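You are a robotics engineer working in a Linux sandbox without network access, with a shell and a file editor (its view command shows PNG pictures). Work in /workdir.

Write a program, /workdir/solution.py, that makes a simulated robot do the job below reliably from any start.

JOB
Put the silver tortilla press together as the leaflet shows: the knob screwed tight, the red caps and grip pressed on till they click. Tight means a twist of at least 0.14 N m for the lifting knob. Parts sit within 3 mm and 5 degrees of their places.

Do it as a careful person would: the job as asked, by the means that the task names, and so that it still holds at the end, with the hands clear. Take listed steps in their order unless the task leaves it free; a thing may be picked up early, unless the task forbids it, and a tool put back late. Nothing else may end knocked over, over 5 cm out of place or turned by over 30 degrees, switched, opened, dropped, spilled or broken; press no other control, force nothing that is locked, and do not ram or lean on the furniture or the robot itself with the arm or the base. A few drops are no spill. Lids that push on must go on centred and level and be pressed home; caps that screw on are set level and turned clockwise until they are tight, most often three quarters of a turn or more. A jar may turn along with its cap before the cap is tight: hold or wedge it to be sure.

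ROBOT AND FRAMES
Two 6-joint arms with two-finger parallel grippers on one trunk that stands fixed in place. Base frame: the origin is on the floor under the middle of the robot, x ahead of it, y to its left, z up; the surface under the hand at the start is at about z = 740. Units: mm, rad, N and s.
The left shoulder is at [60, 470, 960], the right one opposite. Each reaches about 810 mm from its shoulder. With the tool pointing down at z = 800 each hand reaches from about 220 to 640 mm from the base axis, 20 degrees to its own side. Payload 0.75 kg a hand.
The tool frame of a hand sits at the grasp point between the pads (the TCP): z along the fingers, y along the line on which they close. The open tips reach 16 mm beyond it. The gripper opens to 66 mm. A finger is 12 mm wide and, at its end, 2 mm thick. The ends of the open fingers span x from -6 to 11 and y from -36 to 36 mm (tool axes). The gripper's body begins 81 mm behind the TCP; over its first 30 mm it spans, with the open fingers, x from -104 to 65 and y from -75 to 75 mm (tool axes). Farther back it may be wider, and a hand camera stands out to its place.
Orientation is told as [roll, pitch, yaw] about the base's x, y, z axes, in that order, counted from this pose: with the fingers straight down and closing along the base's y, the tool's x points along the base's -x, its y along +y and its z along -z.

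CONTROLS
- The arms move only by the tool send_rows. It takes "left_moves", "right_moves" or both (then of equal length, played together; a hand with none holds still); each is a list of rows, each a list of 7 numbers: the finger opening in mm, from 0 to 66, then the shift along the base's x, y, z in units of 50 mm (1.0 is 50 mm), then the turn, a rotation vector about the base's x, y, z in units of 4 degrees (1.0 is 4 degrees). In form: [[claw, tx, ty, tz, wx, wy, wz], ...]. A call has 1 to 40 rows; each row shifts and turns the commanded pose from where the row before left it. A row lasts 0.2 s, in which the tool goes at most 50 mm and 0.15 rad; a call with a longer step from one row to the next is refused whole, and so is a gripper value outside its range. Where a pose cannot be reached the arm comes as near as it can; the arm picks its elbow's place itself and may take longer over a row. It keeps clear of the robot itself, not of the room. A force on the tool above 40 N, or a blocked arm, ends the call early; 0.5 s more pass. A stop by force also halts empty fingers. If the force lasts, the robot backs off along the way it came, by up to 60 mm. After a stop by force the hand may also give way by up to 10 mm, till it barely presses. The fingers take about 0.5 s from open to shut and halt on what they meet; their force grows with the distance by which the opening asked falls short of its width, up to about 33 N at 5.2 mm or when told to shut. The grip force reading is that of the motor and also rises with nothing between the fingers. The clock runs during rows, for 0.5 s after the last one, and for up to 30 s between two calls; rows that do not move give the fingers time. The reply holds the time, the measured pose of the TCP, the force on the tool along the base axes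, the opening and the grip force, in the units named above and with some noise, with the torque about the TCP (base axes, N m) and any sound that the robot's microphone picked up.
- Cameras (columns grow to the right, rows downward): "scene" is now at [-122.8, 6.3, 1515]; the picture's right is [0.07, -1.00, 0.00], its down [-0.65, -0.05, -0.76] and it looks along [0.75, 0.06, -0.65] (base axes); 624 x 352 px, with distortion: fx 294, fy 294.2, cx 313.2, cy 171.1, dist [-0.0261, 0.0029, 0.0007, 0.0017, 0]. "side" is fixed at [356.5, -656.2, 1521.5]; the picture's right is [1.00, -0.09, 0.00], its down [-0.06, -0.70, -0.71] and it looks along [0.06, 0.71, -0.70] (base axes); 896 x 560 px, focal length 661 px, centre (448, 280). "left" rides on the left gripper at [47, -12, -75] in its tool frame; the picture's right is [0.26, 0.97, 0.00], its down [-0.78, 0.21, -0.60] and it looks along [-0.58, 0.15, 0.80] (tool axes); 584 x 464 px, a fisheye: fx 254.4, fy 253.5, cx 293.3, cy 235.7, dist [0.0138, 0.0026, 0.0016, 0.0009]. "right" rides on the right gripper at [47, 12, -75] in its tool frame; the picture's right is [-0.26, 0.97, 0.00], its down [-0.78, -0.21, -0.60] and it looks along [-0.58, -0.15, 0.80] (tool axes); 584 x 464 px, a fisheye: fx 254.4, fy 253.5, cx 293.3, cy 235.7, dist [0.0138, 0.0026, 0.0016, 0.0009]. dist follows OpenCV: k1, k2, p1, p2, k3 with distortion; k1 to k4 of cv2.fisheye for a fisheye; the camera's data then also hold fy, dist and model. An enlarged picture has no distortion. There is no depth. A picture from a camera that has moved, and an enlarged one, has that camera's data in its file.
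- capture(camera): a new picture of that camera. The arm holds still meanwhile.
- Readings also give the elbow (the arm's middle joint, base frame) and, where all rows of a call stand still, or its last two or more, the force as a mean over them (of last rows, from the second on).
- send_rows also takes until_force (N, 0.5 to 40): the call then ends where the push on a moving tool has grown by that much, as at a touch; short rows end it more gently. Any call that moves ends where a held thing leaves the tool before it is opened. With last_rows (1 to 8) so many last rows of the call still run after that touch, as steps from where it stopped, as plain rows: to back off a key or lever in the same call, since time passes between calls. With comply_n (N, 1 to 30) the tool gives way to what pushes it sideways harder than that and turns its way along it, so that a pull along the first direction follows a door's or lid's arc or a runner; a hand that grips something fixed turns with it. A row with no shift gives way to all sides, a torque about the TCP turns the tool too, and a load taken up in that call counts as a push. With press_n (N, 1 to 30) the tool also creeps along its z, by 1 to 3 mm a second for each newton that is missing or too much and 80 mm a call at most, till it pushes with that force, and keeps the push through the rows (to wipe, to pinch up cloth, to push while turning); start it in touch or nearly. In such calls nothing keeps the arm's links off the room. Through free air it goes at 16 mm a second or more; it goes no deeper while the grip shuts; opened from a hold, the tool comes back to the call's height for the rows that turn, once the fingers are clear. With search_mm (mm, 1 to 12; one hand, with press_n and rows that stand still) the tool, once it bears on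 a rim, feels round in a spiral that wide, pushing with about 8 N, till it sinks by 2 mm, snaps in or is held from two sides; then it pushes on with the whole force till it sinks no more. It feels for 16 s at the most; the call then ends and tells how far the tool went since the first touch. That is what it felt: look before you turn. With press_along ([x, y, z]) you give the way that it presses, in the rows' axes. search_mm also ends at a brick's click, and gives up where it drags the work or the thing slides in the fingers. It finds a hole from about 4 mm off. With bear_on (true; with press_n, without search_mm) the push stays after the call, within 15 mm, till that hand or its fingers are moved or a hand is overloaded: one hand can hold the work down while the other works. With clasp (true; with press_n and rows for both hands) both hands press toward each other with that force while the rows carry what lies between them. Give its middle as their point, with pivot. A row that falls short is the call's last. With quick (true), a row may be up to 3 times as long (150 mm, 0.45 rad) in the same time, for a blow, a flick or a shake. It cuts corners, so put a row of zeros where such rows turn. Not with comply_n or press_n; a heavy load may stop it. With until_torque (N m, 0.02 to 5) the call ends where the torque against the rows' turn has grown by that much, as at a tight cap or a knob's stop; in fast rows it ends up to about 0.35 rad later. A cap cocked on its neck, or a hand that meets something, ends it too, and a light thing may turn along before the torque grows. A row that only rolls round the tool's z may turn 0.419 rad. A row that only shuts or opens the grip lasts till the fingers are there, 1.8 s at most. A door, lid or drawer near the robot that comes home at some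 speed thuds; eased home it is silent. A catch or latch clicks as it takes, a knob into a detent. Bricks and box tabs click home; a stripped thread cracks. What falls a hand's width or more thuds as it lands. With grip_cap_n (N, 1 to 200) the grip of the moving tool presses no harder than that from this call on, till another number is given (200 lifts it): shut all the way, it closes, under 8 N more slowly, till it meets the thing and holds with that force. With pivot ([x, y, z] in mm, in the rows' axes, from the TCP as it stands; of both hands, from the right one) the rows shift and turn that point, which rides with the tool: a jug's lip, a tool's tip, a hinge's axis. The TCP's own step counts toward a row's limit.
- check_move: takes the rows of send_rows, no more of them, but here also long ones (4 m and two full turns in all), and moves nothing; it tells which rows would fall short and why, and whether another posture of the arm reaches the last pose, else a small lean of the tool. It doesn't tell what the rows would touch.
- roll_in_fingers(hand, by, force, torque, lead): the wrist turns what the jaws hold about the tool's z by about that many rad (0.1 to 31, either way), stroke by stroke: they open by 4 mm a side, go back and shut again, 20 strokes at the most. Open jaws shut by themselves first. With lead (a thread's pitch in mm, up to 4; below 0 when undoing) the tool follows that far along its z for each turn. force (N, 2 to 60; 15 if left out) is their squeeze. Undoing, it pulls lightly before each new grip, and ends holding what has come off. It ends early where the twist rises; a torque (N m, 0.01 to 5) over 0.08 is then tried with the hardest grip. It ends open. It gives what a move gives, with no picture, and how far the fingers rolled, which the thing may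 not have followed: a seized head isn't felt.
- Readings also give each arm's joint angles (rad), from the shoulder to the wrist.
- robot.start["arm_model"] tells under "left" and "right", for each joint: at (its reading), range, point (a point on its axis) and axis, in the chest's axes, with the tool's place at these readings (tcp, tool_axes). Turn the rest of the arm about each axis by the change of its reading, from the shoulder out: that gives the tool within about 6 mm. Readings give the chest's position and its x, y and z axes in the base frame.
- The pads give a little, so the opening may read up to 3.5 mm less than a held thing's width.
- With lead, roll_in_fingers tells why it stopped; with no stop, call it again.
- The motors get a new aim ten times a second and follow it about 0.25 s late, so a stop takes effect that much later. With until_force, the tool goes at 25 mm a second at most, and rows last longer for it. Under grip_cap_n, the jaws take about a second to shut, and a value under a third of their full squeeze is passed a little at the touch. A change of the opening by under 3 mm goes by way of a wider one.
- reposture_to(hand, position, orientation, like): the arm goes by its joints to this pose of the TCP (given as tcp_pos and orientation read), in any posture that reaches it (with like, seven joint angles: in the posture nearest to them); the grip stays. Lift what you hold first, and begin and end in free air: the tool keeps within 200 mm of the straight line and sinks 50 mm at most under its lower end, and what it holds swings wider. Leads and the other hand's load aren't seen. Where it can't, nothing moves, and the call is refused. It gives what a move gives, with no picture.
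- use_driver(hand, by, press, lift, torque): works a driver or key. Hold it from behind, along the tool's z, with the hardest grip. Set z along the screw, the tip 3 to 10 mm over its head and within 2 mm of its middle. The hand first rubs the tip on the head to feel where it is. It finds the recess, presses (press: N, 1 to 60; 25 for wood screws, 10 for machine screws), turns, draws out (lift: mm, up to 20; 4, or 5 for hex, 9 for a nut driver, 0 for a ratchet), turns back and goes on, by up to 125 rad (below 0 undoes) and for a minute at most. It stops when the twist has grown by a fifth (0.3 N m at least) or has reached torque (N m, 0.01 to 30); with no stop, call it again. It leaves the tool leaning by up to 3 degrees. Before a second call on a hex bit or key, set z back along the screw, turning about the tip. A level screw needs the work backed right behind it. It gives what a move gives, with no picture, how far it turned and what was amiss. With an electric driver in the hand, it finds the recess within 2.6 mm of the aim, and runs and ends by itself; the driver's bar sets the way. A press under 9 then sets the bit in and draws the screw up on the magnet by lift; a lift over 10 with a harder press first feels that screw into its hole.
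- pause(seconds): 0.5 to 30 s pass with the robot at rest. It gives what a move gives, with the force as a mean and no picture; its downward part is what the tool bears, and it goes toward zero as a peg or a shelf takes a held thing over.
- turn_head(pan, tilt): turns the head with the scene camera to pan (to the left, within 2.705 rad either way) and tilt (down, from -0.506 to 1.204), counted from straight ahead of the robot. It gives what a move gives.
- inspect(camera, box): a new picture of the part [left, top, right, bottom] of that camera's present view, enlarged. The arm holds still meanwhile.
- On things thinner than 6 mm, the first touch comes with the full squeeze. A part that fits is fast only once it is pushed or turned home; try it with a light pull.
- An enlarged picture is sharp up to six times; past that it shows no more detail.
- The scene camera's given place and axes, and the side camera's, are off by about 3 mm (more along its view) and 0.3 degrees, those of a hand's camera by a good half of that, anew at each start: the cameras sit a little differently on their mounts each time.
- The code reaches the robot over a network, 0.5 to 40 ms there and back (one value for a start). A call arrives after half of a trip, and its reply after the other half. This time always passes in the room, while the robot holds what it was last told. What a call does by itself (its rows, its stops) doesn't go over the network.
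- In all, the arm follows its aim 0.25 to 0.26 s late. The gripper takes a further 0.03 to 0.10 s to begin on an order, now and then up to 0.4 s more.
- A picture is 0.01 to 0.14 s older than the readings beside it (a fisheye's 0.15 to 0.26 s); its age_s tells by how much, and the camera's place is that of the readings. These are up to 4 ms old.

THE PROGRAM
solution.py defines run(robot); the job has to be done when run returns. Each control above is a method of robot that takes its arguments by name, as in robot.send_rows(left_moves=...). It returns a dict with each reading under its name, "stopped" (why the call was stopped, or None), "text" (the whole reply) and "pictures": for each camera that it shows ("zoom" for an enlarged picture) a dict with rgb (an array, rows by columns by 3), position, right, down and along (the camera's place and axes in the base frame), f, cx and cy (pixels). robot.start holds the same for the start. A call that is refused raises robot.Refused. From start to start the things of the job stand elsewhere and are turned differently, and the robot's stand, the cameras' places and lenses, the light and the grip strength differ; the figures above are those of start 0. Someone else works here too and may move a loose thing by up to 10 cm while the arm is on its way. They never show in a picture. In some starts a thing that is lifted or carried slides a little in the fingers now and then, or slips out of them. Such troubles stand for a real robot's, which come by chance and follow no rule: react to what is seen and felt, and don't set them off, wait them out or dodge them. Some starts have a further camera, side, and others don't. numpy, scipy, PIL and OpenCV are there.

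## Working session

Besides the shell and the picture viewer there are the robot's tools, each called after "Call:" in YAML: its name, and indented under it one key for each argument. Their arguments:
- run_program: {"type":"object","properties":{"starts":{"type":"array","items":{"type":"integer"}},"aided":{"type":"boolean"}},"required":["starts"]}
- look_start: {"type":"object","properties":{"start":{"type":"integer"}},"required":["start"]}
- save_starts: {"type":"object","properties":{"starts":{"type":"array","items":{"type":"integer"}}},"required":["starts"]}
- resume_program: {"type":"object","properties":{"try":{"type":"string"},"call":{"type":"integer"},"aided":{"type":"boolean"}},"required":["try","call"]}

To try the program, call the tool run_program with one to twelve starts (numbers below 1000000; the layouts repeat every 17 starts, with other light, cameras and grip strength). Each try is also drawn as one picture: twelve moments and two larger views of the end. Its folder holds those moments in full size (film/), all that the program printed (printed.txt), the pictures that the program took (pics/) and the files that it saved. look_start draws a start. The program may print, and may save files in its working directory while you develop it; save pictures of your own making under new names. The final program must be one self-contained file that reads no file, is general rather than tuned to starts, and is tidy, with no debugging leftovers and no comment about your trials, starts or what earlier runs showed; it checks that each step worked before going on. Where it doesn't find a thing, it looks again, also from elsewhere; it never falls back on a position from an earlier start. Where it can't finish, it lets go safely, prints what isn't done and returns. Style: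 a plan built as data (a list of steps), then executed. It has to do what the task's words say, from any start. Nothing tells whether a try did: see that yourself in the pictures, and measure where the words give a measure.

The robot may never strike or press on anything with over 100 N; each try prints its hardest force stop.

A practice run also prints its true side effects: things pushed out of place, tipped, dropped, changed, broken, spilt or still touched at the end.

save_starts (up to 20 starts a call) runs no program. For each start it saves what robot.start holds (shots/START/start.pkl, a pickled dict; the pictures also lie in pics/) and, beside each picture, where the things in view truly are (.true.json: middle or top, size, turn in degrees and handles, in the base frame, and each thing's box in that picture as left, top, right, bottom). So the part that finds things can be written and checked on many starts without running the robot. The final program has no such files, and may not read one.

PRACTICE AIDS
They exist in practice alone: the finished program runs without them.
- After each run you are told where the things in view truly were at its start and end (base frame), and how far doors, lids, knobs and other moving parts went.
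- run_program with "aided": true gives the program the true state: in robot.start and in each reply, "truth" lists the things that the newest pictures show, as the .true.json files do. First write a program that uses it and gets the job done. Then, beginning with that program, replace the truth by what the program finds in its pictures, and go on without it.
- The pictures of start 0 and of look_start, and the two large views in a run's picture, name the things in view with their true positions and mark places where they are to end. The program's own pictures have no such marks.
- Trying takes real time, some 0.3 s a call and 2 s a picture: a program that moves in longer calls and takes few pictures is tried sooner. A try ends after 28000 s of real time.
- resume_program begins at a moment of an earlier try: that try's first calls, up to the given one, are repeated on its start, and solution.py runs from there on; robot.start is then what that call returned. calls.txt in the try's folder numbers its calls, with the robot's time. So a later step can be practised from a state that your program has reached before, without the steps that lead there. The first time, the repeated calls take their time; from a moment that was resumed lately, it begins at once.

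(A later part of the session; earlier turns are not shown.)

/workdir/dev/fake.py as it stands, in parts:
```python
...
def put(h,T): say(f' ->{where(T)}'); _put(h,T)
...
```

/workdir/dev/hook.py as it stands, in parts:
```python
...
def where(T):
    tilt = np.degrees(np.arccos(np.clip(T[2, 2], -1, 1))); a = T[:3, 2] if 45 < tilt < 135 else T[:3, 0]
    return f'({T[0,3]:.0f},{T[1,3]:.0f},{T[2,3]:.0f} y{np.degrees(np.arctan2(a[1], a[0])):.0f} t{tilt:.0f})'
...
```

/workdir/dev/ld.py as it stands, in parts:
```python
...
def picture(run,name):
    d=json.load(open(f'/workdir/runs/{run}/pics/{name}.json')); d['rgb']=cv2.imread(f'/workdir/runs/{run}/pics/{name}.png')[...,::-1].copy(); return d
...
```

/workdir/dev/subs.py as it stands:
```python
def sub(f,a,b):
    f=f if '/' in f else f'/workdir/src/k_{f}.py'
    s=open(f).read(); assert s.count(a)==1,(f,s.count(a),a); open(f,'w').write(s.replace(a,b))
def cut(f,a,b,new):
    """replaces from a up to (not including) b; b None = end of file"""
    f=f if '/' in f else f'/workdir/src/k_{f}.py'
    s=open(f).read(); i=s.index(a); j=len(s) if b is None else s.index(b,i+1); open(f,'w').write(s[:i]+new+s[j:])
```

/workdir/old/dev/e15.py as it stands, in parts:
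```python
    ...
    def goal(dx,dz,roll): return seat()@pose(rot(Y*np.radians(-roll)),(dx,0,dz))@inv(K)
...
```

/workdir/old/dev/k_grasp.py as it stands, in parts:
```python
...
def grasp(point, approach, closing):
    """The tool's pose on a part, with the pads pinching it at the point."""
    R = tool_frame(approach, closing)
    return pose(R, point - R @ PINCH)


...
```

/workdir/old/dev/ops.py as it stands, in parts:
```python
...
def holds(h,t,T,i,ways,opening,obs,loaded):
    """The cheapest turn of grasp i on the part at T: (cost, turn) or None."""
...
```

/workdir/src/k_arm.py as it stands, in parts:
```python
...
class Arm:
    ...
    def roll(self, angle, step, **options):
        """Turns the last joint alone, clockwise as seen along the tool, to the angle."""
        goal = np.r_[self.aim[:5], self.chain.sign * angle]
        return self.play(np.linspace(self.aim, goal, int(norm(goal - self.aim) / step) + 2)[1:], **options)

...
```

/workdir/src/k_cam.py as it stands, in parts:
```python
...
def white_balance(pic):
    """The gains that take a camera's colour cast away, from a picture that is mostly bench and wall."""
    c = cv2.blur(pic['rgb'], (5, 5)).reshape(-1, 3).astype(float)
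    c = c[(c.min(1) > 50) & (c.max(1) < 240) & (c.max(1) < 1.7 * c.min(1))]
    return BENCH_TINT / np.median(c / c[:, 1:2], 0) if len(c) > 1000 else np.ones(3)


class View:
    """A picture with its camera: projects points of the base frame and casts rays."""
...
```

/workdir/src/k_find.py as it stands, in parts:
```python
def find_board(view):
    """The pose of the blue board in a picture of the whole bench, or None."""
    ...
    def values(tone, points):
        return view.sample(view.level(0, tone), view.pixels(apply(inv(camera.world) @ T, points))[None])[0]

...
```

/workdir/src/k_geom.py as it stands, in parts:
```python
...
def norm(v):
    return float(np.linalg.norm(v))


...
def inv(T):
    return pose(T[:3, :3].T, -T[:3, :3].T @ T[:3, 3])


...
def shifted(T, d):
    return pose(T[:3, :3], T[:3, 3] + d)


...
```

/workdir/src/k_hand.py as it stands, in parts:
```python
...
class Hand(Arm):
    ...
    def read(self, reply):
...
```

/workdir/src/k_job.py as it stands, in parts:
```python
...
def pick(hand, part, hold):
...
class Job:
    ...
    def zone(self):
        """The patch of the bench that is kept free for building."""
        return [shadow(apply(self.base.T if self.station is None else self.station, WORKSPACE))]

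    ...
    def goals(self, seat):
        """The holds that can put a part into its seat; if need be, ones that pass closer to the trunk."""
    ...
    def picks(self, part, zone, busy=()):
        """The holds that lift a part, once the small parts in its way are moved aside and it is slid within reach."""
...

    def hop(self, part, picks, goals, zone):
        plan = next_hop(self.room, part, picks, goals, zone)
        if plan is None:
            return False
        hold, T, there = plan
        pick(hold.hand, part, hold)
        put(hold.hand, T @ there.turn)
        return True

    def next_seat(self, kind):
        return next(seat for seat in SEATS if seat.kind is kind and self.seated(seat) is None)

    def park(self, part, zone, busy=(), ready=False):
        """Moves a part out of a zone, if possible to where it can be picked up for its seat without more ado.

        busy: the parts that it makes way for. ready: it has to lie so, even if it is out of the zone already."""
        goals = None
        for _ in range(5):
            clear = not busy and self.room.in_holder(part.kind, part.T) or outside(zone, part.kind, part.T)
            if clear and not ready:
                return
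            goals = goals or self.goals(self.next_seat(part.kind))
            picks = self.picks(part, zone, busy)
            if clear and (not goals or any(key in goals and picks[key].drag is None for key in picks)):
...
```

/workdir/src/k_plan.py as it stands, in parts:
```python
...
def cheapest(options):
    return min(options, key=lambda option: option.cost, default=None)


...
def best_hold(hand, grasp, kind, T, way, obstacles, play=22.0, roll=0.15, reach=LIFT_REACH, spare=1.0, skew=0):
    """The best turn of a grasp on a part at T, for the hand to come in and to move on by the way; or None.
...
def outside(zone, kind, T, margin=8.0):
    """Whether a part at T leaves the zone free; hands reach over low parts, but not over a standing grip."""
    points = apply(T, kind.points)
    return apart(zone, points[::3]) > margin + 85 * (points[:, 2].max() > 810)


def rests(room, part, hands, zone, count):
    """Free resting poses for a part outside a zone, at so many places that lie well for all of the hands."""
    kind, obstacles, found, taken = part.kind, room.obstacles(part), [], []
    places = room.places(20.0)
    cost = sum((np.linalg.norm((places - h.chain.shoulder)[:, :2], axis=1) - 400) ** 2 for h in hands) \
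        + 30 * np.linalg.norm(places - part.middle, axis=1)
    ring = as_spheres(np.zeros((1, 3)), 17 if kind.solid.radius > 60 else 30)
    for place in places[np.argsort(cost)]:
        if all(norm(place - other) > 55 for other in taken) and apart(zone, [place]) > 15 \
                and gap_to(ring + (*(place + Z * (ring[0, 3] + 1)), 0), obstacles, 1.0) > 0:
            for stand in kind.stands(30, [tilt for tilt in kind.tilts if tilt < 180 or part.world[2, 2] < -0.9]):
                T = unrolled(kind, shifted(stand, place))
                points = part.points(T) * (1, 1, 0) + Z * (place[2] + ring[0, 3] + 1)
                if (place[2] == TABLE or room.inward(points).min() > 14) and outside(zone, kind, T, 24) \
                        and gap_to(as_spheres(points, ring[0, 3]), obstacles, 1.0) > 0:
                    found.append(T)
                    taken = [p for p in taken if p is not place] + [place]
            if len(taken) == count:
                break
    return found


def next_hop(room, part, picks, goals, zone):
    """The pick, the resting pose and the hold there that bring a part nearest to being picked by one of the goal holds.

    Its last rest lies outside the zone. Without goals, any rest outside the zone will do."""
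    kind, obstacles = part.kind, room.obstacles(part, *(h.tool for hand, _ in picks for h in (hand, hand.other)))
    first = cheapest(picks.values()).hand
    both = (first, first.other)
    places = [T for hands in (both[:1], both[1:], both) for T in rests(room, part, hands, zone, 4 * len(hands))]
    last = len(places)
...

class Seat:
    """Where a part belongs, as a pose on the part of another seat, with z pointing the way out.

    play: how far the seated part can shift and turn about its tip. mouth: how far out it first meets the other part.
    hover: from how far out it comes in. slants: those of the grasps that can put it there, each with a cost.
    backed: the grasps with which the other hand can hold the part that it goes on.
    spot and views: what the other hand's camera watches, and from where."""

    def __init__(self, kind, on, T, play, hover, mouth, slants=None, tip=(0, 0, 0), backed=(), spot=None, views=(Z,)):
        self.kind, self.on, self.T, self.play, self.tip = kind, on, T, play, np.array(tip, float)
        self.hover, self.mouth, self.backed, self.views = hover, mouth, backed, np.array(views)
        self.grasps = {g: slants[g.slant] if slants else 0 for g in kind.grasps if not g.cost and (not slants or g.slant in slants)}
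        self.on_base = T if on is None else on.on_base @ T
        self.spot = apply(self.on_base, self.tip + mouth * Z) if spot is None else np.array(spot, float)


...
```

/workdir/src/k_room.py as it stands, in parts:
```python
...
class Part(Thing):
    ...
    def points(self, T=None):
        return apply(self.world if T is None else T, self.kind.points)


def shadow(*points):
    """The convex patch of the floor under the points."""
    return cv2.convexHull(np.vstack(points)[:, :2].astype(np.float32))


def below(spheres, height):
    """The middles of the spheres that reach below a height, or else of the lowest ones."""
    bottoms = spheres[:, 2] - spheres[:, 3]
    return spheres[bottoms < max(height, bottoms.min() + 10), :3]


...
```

```bash
cd /workdir; cat > /tmp/e5.py <<'E'
exec(open('/workdir/dev/subs.py').read())
sub('plan','''def rests(room, part, hands, zone, count):
    """Free resting poses for a part outside a zone, at so many places that lie well for all of the hands."""
    kind, obstacles, found, taken = part.kind, room.obstacles(part), [], []
''','''def rests(room, part, hands, zone, count, ignored=()):
    """Free resting poses for a part outside a zone, at so many places that lie well for all of the hands."""
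    kind, obstacles, found, taken = part.kind, room.obstacles(part, *ignored), [], []
''')
cut('plan','def next_hop','class Seat:','''def next_hop(room, part, picks, goals, zone, ignored=()):
    """The pick, the resting pose and the hold there that bring a part nearest to being picked by one of the goal holds.

    Its last rest lies outside the zone. Without goals, any rest outside the zone will do."""
    kind, first = part.kind, cheapest(picks.values()).hand
    both, obstacles = (first, first.other), room.obstacles(part, first.tool, first.other.tool, *ignored)
    places = [T for hands in (both[:1], both[1:], both) for T in rests(room, part, hands, zone, 4 * len(hands), ignored)]

    @cache
    def hold(i, key):
        return best_hold(*key, kind, places[i], 45 * Z, obstacles + [(inv(places[i]), kind.solid)])

    def toll(i):
        """Lying round parts may roll."""
        return 4 * (kind.round and abs(places[i][2, 2]) < 0.9) + norm(places[i][:3, 3] - part.middle) / 600

    def costs_from_rests(values):
        """What the rest of the way costs from each place, given what it costs once the part is in each grasp."""
        costs = {i: [hold(i, key).cost + value for key, value in values.items() if hold(i, key)] for i in range(len(places))}
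        return {i: min(options) + toll(i) for i, options in costs.items() if options}

    onward = costs_from_rests({key: goal.cost for key, goal in goals.items()}) if goals else {i: toll(i) for i in range(len(places))}
    for level in range(3):
        ways = [(picks[key].cost + hold(i, key).cost + cost, i, key) for i, cost in onward.items() for key in picks if hold(i, key)]
        if ways:
            _, i, key = min(ways, key=lambda way: way[0])
            return picks[key], places[i], hold(i, key)
        if level == 2 or not onward:
            return None
        keys = [(hand, grasp) for hand in both for grasp in kind.grasps]
        costs = {key: [hold(i, key).cost + cost + 3 for i, cost in onward.items() if hold(i, key)] for key in keys}
        places += rests(room, part, both, [], 5, ignored) if zone and level == 0 else []
        onward = {**costs_from_rests({key: min(options) for key, options in costs.items() if options}), **onward}


''')
sub('job','''    def hop(self, part, picks, goals, zone):
        plan = next_hop(self.room, part, picks, goals, zone)
        if plan is None:
            return False
        hold, T, there = plan
        pick(hold.hand, part, hold)
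        put(hold.hand, T @ there.turn)
        return True
''','''    def hop(self, part, picks, goals, zone):
        """Moves a part one rest nearer to the goal holds, or makes room for that; tells whether it could."""
        plan = next_hop(self.room, part, picks, goals, zone)
        if plan is None:
            return not part.kind.round and self.make_room(part, picks, goals, zone)
        hold, T, there = plan
        pick(hold.hand, part, hold)
        put(hold.hand, T @ there.turn)
        return True

    def make_room(self, part, picks, goals, zone):
        """Moves the small parts away from where a big one could rest; tells whether there were any."""
        small = self.small([part])
        plan = next_hop(self.room, part, picks, goals, zone, small)
        if plan is None:
            return False
        _, T, there = plan
        lane = [shadow(below(there.spheres, 780), *(part.points(shifted(T, 16 * d)) for d in (X, -X, Y, -Y)))]
        blockers = [p for p in small if not outside(lane, p.kind, p.T)]
        for blocker in blockers:
            self.park(blocker, (zone or self.zone()) + lane, [part])
        return bool(blockers)
''')
E
python /tmp/e5.py;  (python dev/fake.py 0 1 2 3 4 5 6 7 8 > /tmp/a1 2>&1 &  python dev/fake.py 14 9 10 11 12 13 15 16 > /tmp/a2 2>&1; wait); cat /tmp/a1 /tmp/a2 | grep -o -E "^== [0-9]+: cpu [0-9]+ sim [0-9]+ looks [0-9]+|base\([^|]*|upper[^|]*=>[^|]*|!!!.*|Could not.*" | tr '\n' ' ' | sed 's/== /\n== /g'; grep "== 14" /tmp/a2
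```

```text
== 0: cpu 50 sim 783 looks 170 base(560,135,-74) s-15 c1.3  upper(315,-353,180) s30 c0.9 =>c3.8 rho513 w  
== 1: cpu 45 sim 763 looks 165 base(564,161,-90) s-15 c0.4  upper(306,-299,180) s30 c1.0 =>c7.4 rho541 w  
== 2: cpu 60 sim 839 looks 183 base(575,163,-90) s-15 c0.7  upper(295,-296,180) s40 c2.4 =>c9.1 rho540 w  
== 3: cpu 35 sim 712 looks 150 base(620,96,91) s0 c1.9  upper(369,-316,-150) s-30 c0.4 =>c0.4 rho486 w  
== 4: cpu 67 sim 732 looks 154 base(364,202,160) s-40 c0.4  base(402,92,115) s-30 c0.4  base(407,-2,63) s30 c1.3  upper(324,-354,0) s-30 c0.3 =>c0.6 rho490 w  
== 5: cpu 38 sim 714 looks 155 base(602,158,-91) s0 c0.3  upper(301,-348,30) s30 c1.2 =>c1.8 rho496 w  
== 6: cpu 56 sim 713 looks 152 base(456,99,83) s-40 c2.6  base(548,71,87) s0 c0.3  upper(311,-352,180) s-30 c0.5 =>c1.8 rho500 w  
== 7: cpu 64 sim 710 looks 147 base(491,270,-83) s-40 c0.3  base(539,253,-26) s30 c0.4  upper(295,563,0) s-15 c0.3 =>c0.4 rho474 w  
== 8: cpu 52 sim 736 looks 155 base(501,254,88) s30 c0.3  base(525,215,139) s-40 c0.4  upper(307,361,-30) s-15 c0.4 =>c0.4 rho458 w  
== 14: cpu 59 sim 803 looks 175 base(571,80,-90) s0 c0.6  upper(301,-321,150) s15 c0.3 =>c0.4 rho486 w  
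== 9: cpu 48 sim 773 looks 163 base(560,208,-90) s-30 c1.5  upper(289,390,30) s15 c0.3 =>c0.4 rho468 w  
== 10: cpu 43 sim 750 looks 161 base(565,157,-90) s-15 c0.5  upper(295,-322,30) s30 c1.1 =>c5.2 rho524 w  
== 11: cpu 57 sim 744 looks 158 base(619,197,89) s15 c1.7  upper(297,404,-30) s-15 c0.3 =>c0.4 rho458 w  
== 12: cpu 56 sim 781 looks 167 base(433,102,-104) s-40 c0.3  base(394,33,-57) s40 c1.3  upper(309,-350,180) s30 c0.9 =>c1.0 rho490 w  
== 13: cpu 58 sim 680 looks 142 base(572,271,-90) s58 c0.5  base(635,254,-90) s-15 c1.3  upper(299,651,30) s15 c0.4 =>c0.4 rho482 w  
== 15: cpu 55 sim 801 looks 175 base(567,155,-90) s-15 c0.6  upper(301,-325,30) s30 c1.1 =>c5.3 rho524 w  
== 16: cpu 48 sim 795 looks 173 base(623,170,-90) s0 c0.3  upper(316,-310,30) s30 c0.4 =>c3.2 rho509 w  == 14: cpu 59 sim 803 looks 175  | R cap(423,-49,11) s0 c0.3 ->(351,-299,15) | R cap(433,-99,-10) s-20 c0.4 ->(371,-359,90) | R cap(351,-299,15) s-40 c0.4 ->(331,-479,105) | R cap(371,-359,90) s-40 c0.4 ->(291,141,-75) | R upper(565,-134,-90) s40 c1.9 drag(498,-154,-90) ->(301,-321,150) | R pin(447,-269,-7) s-60 c0.4 ->(291,35,-60 t83) | L pin(291,35,-60 t83) s90 c0.3 ->(236,161,30 t83) | R pin(506,-270,10) s-40 c0.4 ->(351,221,-90 t83) | L base(571,80,-90) s0 c0.6 | L lower(631,367,106) s0 c0.4 =>c0.4 w | R upper(301,-321,150) s15 c0.3 =>c0.4 rho486 w | L pin(236,161,30 t83) s-75 c0.4 =>c0.4 w | R cap(331,-479,105) s-40 c0.5 =>c1.2 w | R knob(691,-317,-1) s-40 c0.7 ->(451,-199,-30) | R knob(451,-199,-30) s0 c0.3 =>c0.3 | L lever(496,440,180) s15 c0.4 | L pin(351,221,-90 t83) s-75 c0.4 =>c0.3 w | R cap(291,141,-75) s40 c3.1 =>c0.8 w | L grip(415,358,2) s-60 c0.4 ->(351,242,90 t90) | L grip(351,242,90 t90) s90 c0.3 [r lever y79 s0 c0.4] =>c1.3 w [r grip y0 s115 c0.4]
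```

```bash
cd /workdir; (python dev/t6.py 0 2 5 8 > /tmp/a1 2>&1 & python dev/t6.py 9 11 13 3 > /tmp/a2 2>&1; wait); cat /tmp/a1 /tmp/a2; cat > dev/t35.py <<'E'
exec(open('/workdir/dev/ld.py').read())
run='046_start74'
g=white_balance(picture(run,'000_scene')); print(g*100)
for n in ('009_scene','011_scene','013_scene'):
    for gg in (1.0,g):
        T=find_board(View(picture(run,n),gg)); print(n,None if T is None else where(T))
cv2.imwrite('/workdir/pics/a.png',View(picture(run,'009_scene'),g).rgb[...,::-1])
E
python dev/t35.py; grep -B14 -A12 'slid out of its hinge' runs/046_start72/log.txt | cut -c1-230
```

```text
0 ba 61 e3 | up 69 e4 | lo 77 e3 | le 78/62 e1 | pi 92/95 e7 | pi 92/28 e6 | gr 92 e2 | kn 68 e7 t90 | ca 87 e5 | ca 91 e5
2 ba 59 e5 | up 73 e5 | lo 79 e8 | le 73/58 e6 | pi 91/92 e5 | pi 91/47 e4 | gr 94 e7 | kn 79 e3 | ca 88 e4 | ca 84 e5 t180
5 ba 67 e4 | up 73 e2 | lo 90 e4 | le 87/71 e5 | pi 91/92 e1 | pi 91/30 e1 | gr 87 e3 t89 | kn 78 e1 | ca 90 e2 | ca 86 e1
8 ba 65 e5 | up 66 e5 | lo 84 e8 | le 76/60 e6 | pi 76/92 e6 | pi 76/21 e5 | gr 85 e7 t91 | kn 71 e6 | ca 78 e5 | ca 86 e5
9 ba 59 e12 | up 73 e13 | lo 79 e12 | le 73/57 e12 | pi 85/93 e10 | pi 85/19 e10 | gr 91 e10 | kn 73 e10 t180 | ca 84 e10 | ca 75 e10
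11 ba 64 e5 | up 72 e5 | lo 89 e4 | le 83/69 e5 | pi 89/95 e4 | pi 89/30 e3 | gr 90 e4 | kn 76 e4 | ca 90 e5 | ca 84 e3 t180
13 ba 60 e3 | up 73 e2 | lo 85 e6 | le 75/58 e8 | pi 90/95 e1 | pi 90/0 e1 | gr 91 e2 | kn 61 e4 t69 | ca 85 e0 | ca 89 e1
3 ba 59 e6 | up 68 e8 | lo 80 e8 | le 76/61 e6 | pi 89/94 e9 | pi 89/30 e8 | gr 90 e5 | kn 74 e7 | ca 87 e6 | ca 66 e9 t90
[123.  100.   84.5]
009_scene None
009_scene (568,65,-0 y-1 t0)
011_scene None
011_scene (569,65,-0 y-1 t0)
013_scene None
013_scene (568,65,-0 y-1 t0)
[449 642/1300]    look rl 15 ok base:0.56/494 upper:0.55/348 lower:0.56/188 pin:0.55/137 (1.2 -0.4 0.0) tool (-1.4 1.2 -6.0 -0.5 -1.8 1.7) (4.1 2.2 6.1 -0.5 1.8 -3.2) 
[449 642/1300]   left; misfits upper(0.9 0.2) lower(2.7 0.5) pin(5.2 0.7)
[449 642/1300] STEP 4 press a cap on the hinge pin
[450 648/1304]  take left cap (590,96,751 y105 t1) s40 c0.8
[453 652/1308]    look l 32 ok cap:0.91/62 (-7.4 -2.9 7.3) tool (3.6 1.6 -1.6 -0.3 1.2 -2.9) 
[458 656/1311]    look l 3 ok cap:0.83/62 (1.0 -0.4 -3.1) tool (3.8 1.8 -0.1 -0.2 1.5 -3.0) 
[462 660/1315]   pinched w20.7 off (-0.6 -0.6 -0.3 0.4 -0.1 -0.0)
[465 663/1319]    look l 3 ok cap:0.84/41 (0.3 0.7 -0.4) tool (3.8 1.8 -0.1 -0.2 1.5 -3.0)  slip(0.5 0.6 -0.4 -0.2 -0.8 0.2)
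[467 670/1326]  take right pin (302,-26,777 y-90 t90) s-75 c0.4
[471 674/1333]     pin slid (-0.0 0.0 6.0 0.0 0.0 0.0)
[471 674/1333]    look r 32 ok base:0.61/228 upper:0.54/193 lower:0.64/84 pin:0.77/69 (2.5 -2.6 7.4) tool (-1.0 1.1 -3.8 -0.1 -1.2 1.2) 
[474 678/1338]     pin slid (-0.0 0.0 6.0 0.0 0.0 0.0)
[474 678/1338]    look r 3 ok base:0.60/200 upper:0.58/121 lower:0.61/73 pin:0.66/69 (-0.0 1.3 -1.8) tool (-1.0 0.6 -4.7 -0.5 -1.7 1.4) 
[477 682/1342]   pinched w20.7 off (-0.3 0.6 0.3 -0.5 0.4 -0.2)
[477 682/1342] TROUBLE the pin has slid out of its hinge @ press_on bring come_in call_other back_up
[481 688/1348]  put (233,89,740 y-165 t0)
[484 696/1357]    look l 3 ok cap:0.59/51 (3.1 -1.5 -2.1) tool (0.3 0.2 -0.0 -0.0 0.1 -2.4)  slip(3.9 -1.4 -2.3 0.1 -3.4 -0.1)
[491 703/1365]    look l 32 ok cap:0.82/61 (3.4 -3.8 6.8) tool (-2.9 0.9 -5.5 -0.8 -0.3 -2.0) 
[501 708/1382]  survey base(421,-57,746 y88 t6) lever(500,467,768 y179 t1) pin(509,-240,752 y-3 t1) grip(438,604,741 y-15 t1) knob(375,-250,740 y5 t1) cap(495,-321,740 y3 t0) cap(232,91,739 y-165 t1) drift (-3.6 -0.3 0.0)
[507 722/1395]     pin slid (-0.0 0.0 4.0 0.0 0.0 0.0)
[507 722/1395]    look lr 32 ok base:0.55/665 upper:0.63/657 lower:0.67/235 pin:0.82/38 (13.2 5.7 3.7) (13.7 7.9 4.1) tool (-4.3 -0.7 -3.1 2.2 -1.3 -2.3) (-0.1 3.1 -5.2 -2.3 -1.5 0.8) 
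[507 722/1395]   over; misfits upper(0.7 0.3) lower(1.7 0.2) pin(5.8 0.7)
[508 730/1400]  take right pin (302,-24,776 y-91 t91) s-75 c0.3
[511 733/1405]     pin slid (-0.0 0.0 5.5 0.0 0.0 0.0)
[511 733/1405]    look r 32 ok base:0.58/224 upper:0.50/177 lower:0.66/82 pin:0.75/70 (2.4 -1.6 4.6) tool (-0.9 1.5 -4.3 -0.6 -1.4 0.9) 
[515 738/1410]     pin slid (-0.0 0.0 5.5 0.0 0.0 0.0)
[515 738/1410]    look r 3 ok base:0.59/198 upper:0.51/123 lower:0.61/72 pin:0.63/69 (0.2 0.7 -2.3) tool (-0.8 1.2 -4.8 -0.8 -1.7 1.0) 
```

```bash
cd /workdir; grep -B12 -A6 '^\[502.*TROUBLE' runs/046_start67/log.txt | cut -c1-250; grep -B8 -A3 '^\[386.*TROUBLE' runs/046_start71/log.txt | cut -c1-230; ls runs/046_start67/ | head -30; cat runs/046_start67/printed.txt | head -20; cat dev/stress.py
```

```text
[477 674/1303] STEP 3 push a pin through the hinge
[478 679/1305]  take left pin (328,258,744 y58 t83) s-75 c0.4
[482 687/1311]    look l 32 ok pin:0.89/143 (-6.0 -5.5 2.4) tool (1.8 2.5 -3.6 0.0 0.6 -1.8) 
[485 690/1314]    look l 3 ok pin:0.86/140 (-0.9 1.4 -1.6) tool (2.2 2.1 -2.2 0.1 0.6 -1.8) 
[488 693/1316]   pinched w20.6 off (-0.0 -0.4 0.4 0.3 0.0 -0.0)
[491 696/1319]    look l 3 ok pin:0.86/118 (-0.8 1.4 -0.2) tool (2.2 2.1 -2.2 0.1 0.6 -1.8)  slip(-0.7 1.1 -0.1 -0.1 -0.2 -0.5)
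[497 704/1331]    look lr 32 ok base:0.41/194 upper:0.68/264 lower:0.53/77 pin:0.47/225 (1.0 1.0 10.1) (0.5 -2.0 12.9) tool (9.7 1.0 1.7 2.3 -6.3 -3.0) (7.4 -14.2 7.7 2.2 -0.6 6.3)  slip(-5.0 1.0 3.3 -0.4 12.7 -1.3)
[497 704/1331]     error (-26.5 0.6 78.0) mid (-23.8 0.3 77.9) base (328,-26,742 y-87 t5)
[499 709/1336]   steer (0.0 0.0 66.0) -> (0.4 0.5 67.3)
[502 710/1339]    look lr 3 FAIL base:0.43/227 upper:0.66/289 lower:0.59/98 pin:0.16/221 (0.0 0.0 0.0) (0.0 0.0 0.0) tool (9.8 1.5 1.7 2.3 -6.3 -3.0) (7.4 -14.2 7.7 2.2 -0.6 6.3)  slip(-5.0 0.5 3.3 -0.4 12.7 -1.3)
[502 710/1343]    look lr 15 FAIL base:0.41/224 upper:0.67/288 lower:0.58/97 pin:0.19/164 (0.0 0.0 0.0) (0.0 0.0 0.0) tool (9.8 1.5 1.7 2.3 -6.3 -3.0) (7.4 -14.2 7.7 2.2 -0.6 6.3)  slip(-5.0 0.5 3.3 -0.4 12.7 -1.3)
[502 710/1347]    look lr 32 FAIL base:0.43/229 upper:0.66/290 lower:0.58/97 pin:0.18/163 (0.0 0.0 0.0) (0.0 0.0 0.0) tool (9.8 1.5 1.7 2.3 -6.3 -3.0) (7.4 -14.2 7.7 2.2 -0.6 6.3)  slip(-5.0 0.5 3.3 -0.4 12.7 -1.3)
[502 710/1347] TROUBLE the pin is not where it should be @ slip_in insert look look
[504 720/1355]  put (423,255,744 y120 t83)
[508 724/1359]    look l 3 ok pin:0.71/106 (-1.1 -0.9 -9.6) tool (2.9 0.5 0.5 0.7 -1.9 -2.7)  slip(4.0 0.1 -2.9 0.6 -11.1 1.2)
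[515 731/1366]    look l 32 ok pin:0.79/142 (0.1 -0.4 3.0) tool (2.4 0.6 -2.5 0.6 -1.2 -2.7) 
[526 735/1381]  survey base(332,-32,740 y-87 t1) lever(550,522,768 y179 t2) pin(422,253,744 y114 t84) pin(436,224,744 y-118 t84) grip(367,246,753 y-119 t91) knob(285,229,740 y-45 t1) cap(522,-237,740 y0 t0) cap(385,-210,740 y45 t1) drift (13.8 3.2 0.
[531 746/1391]    look lr 32 ok base:0.56/480 upper:0.63/649 lower:0.63/214 (6.5 -5.5 2.8) tool (-0.7 -0.1 1.0 -0.3 -0.7 -1.6) (-5.5 4.4 -7.0 -3.9 -1.4 5.0) 
[531 746/1391]   over; misfits upper(0.6 0.4) lower(0.2 0.1)
[376 546/1149]    look rl 15 FAIL base:0.23/165 upper:0.43/206 lower:0.38/103 pin:0.53/178 (0.0 0.0 0.0) (0.0 0.0 0.0) tool (5.3 -4.1 -7.2 1.9 -3.7 1.4) (6.8 4.8 -4.8 1.4 2.4 0.2)  slip(0.5 0.2 -3.9 -1.5 4.5 -2.7)
[376 546/1149]     error (12.4 -5.7 4.4) mid (6.1 -1.4 3.7) base (374,-48,740 y92 t0)
[381 556/1159]   steer (0.0 0.0 7.4) -> (-1.3 2.9 7.6)
[382 558/1160]   push (0.9 -2.0 -1.4) -> (-0.1 -2.2 -0.2)
[383 559/1161]   push (0.1 1.5 -4.5) -> (-0.4 -2.7 -1.5)
[386 560/1165]    look rl 3 ok base:0.40/225 upper:0.47/199 lower:0.51/121 pin:0.37/99 (-0.9 0.5 -1.1) (0.1 1.3 -1.1) tool (5.1 -3.7 -6.7 1.4 -3.0 0.9) (6.1 3.2 -4.7 1.7 2.0 0.9)  slip(-0.0 0.7 -4.7 -1.3 4.0 -2.5)
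[386 560/1169]    look rl 15 ok base:0.60/192 upper:0.66/185 lower:0.67/109 pin:0.55/259 (-4.3 -2.6 -14.8) (-0.4 0.1 0.1) tool (4.5 -3.6 -6.1 1.6 -1.9 1.0) (7.2 2.3 -4.8 1.7 1.5 0.2)  slip(7.1 0.0 -1.9 0.7 -26.5 -0.3)
[386 560/1169]     error (31.9 -13.6 22.7) mid (13.2 -11.6 18.0) base (372,-46,740 y85 t0)
[386 560/1169] TROUBLE the pin has slid too far in the fingers @ slip_in insert check_hold
[388 571/1178]  put (274,-233,744 y-0 t83)
[391 576/1184]    look r 3 ok pin:0.79/112 (-1.3 -0.7 1.2) tool (1.3 -1.1 -1.8 0.5 -0.6 0.9)  slip(-1.1 -0.5 1.8 -0.0 -1.1 0.4)
[398 583/1191]    look r 32 ok pin:0.77/151 (2.3 2.4 3.5) tool (0.4 -2.2 -5.1 0.6 -0.1 1.0) 
calls.pk
calls.txt
film
film.png
lk_1024_15.pk
lk_1056_32.pk
lk_1089_15.pk
lk_1096_32.pk
lk_180_3.pk
lk_411_32.pk
lk_430_15.pk
lk_450_32.pk
lk_477_15.pk
lk_497_32.pk
lk_502_15.pk
lk_502_3.pk
lk_502_32.pk
lk_531_32.pk
lk_550_32.pk
lk_578_15.pk
lk_607_32.pk
lk_60_32.pk
lk_634_15.pk
lk_773_32.pk
lk_786_32.pk
lk_804_15.pk
lk_811_32.pk
lk_815_32.pk
lk_820_3.pk
lk_825_3.pk
[60] the knob is not where it should be
[262] the left hand fell short (stopped in row 6 (left hand): the held thing left the 
[290] the left hand fell short (stopped in row 6 (left hand): the held thing left the 
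[502] the pin is not where it should be
[870] no hand can put the pin in its place
DONE real 2574
"""stress.py a b: dry runs on disturbed layouts, seeds a..b"""
import sys; _a=sys.argv[1:]; sys.argv=sys.argv[:1]; __name__='x'
exec(open('/workdir/dev/fake.py').read())
def survey(job):
    job.go_home()
    if not job.base.found:
        room=job.room; room.lay_out(job.robot.lay[0])
        for p,(n,T) in zip(room.parts,job.robot.lay[1]): p.T,p.found=T,True
        room.shift(np.r_[RNG.normal(size=2)*4,0])
        for p in RNG.choice([p for p in room.parts if not room.in_holder(p.kind,p.T)],2,replace=False):
            for _ in range(200):
                a=RNG.uniform(0,6.3); d=RNG.uniform(40,100)*vec(np.cos(a),np.sin(a),0)
                T=shifted(pose(rot(Z*RNG.normal()*0.2)@p.T[:3,:3],p.T[:3,3]),d); pts=p.points(T)
                z0=room.on_floor(p.middle)[2]; inw=room.inward(pts)
                if p.kind is BASE: T=room.standing(T); ok=np.abs(room.inward(apply(T,FEET))).min()>10
                else:
                    ok=inw.min()>0 or inw.max()<-3; T=shifted(T,Z*((BOARD_TOP if inw.min()>0 else TABLE)-z0))
                m=apply(T,p.solid.centre)
                if ok and m[0]<max(p.middle[0],640) and m[0]>280 and gap_to(as_spheres(p.points(T)+20*Z,12),room.obstacles(p))>0:
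                    say(f'[moved {p.name} {where(p.T)}->{where(T)}]'); p.T=T; break
Job.survey=survey
def release(hand,T):
    k=hand.held.kind; yaw=RNG.normal()*(0.1 if k is UPPER else 0.04)
    _rel(hand,shifted(pose(rot(Z*yaw)@T[:3,:3],T[:3,3]),np.r_[RNG.normal(size=2)*2.5,RNG.normal()*0.7]))
for seed in range(int(_a[0]),int(_a[1])):
    RNG=np.random.default_rng(seed); r=Robot(seed%17); r.n=seed; t0=time.time(); del OUT[:]
    try: run(r)
    except SystemExit: pass
    except Exception: say(traceback.format_exc())
    print(f'== {seed} ({seed%17}): cpu {time.time()-t0:.0f} sim {r.clock:.0f} looks {r.looks}',''.join(OUT).replace('\n   ',' | '),flush=True)
```

```bash
cd /workdir; dev/mk.sh dev/hook.py; cp -r src old/src_047; python -c "
import ast;ast.parse(open('solution.py').read())"; wc -l solution.py; cat dev/mk.sh; mkdir -p /tmp/st; cp -r src /tmp/st/; nohup nice -n 19 python dev/stress.py 100 150 > /tmp/stress47.txt 2>&1 &
```

```text
3079 solution.py
#!/bin/bash
# mk.sh [dev files...]: builds solution.py from src (+ dev hooks if any file is given)
cd /workdir && python3 - "$@" <<'P'
import sys,os
mods='geom cam solid fit kin arm parts kinds room hand find look plan haul job steps'.split()
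t='\n\n'.join(open(f'src/k_{m}.py').read() for m in mods if os.path.exists(f'src/k_{m}.py'))
for f in sys.argv[1:]:
    if f.endswith('.pkl'):
        import base64; t+='\nimport base64\nSTATE=pickle.loads(base64.b64decode(%r))\n'%base64.b64encode(open(f,'rb').read())
    else: t+='\n\n'+open(f).read()
open('solution.py','w').write(t)
P
python3 -m py_compile solution.py
```

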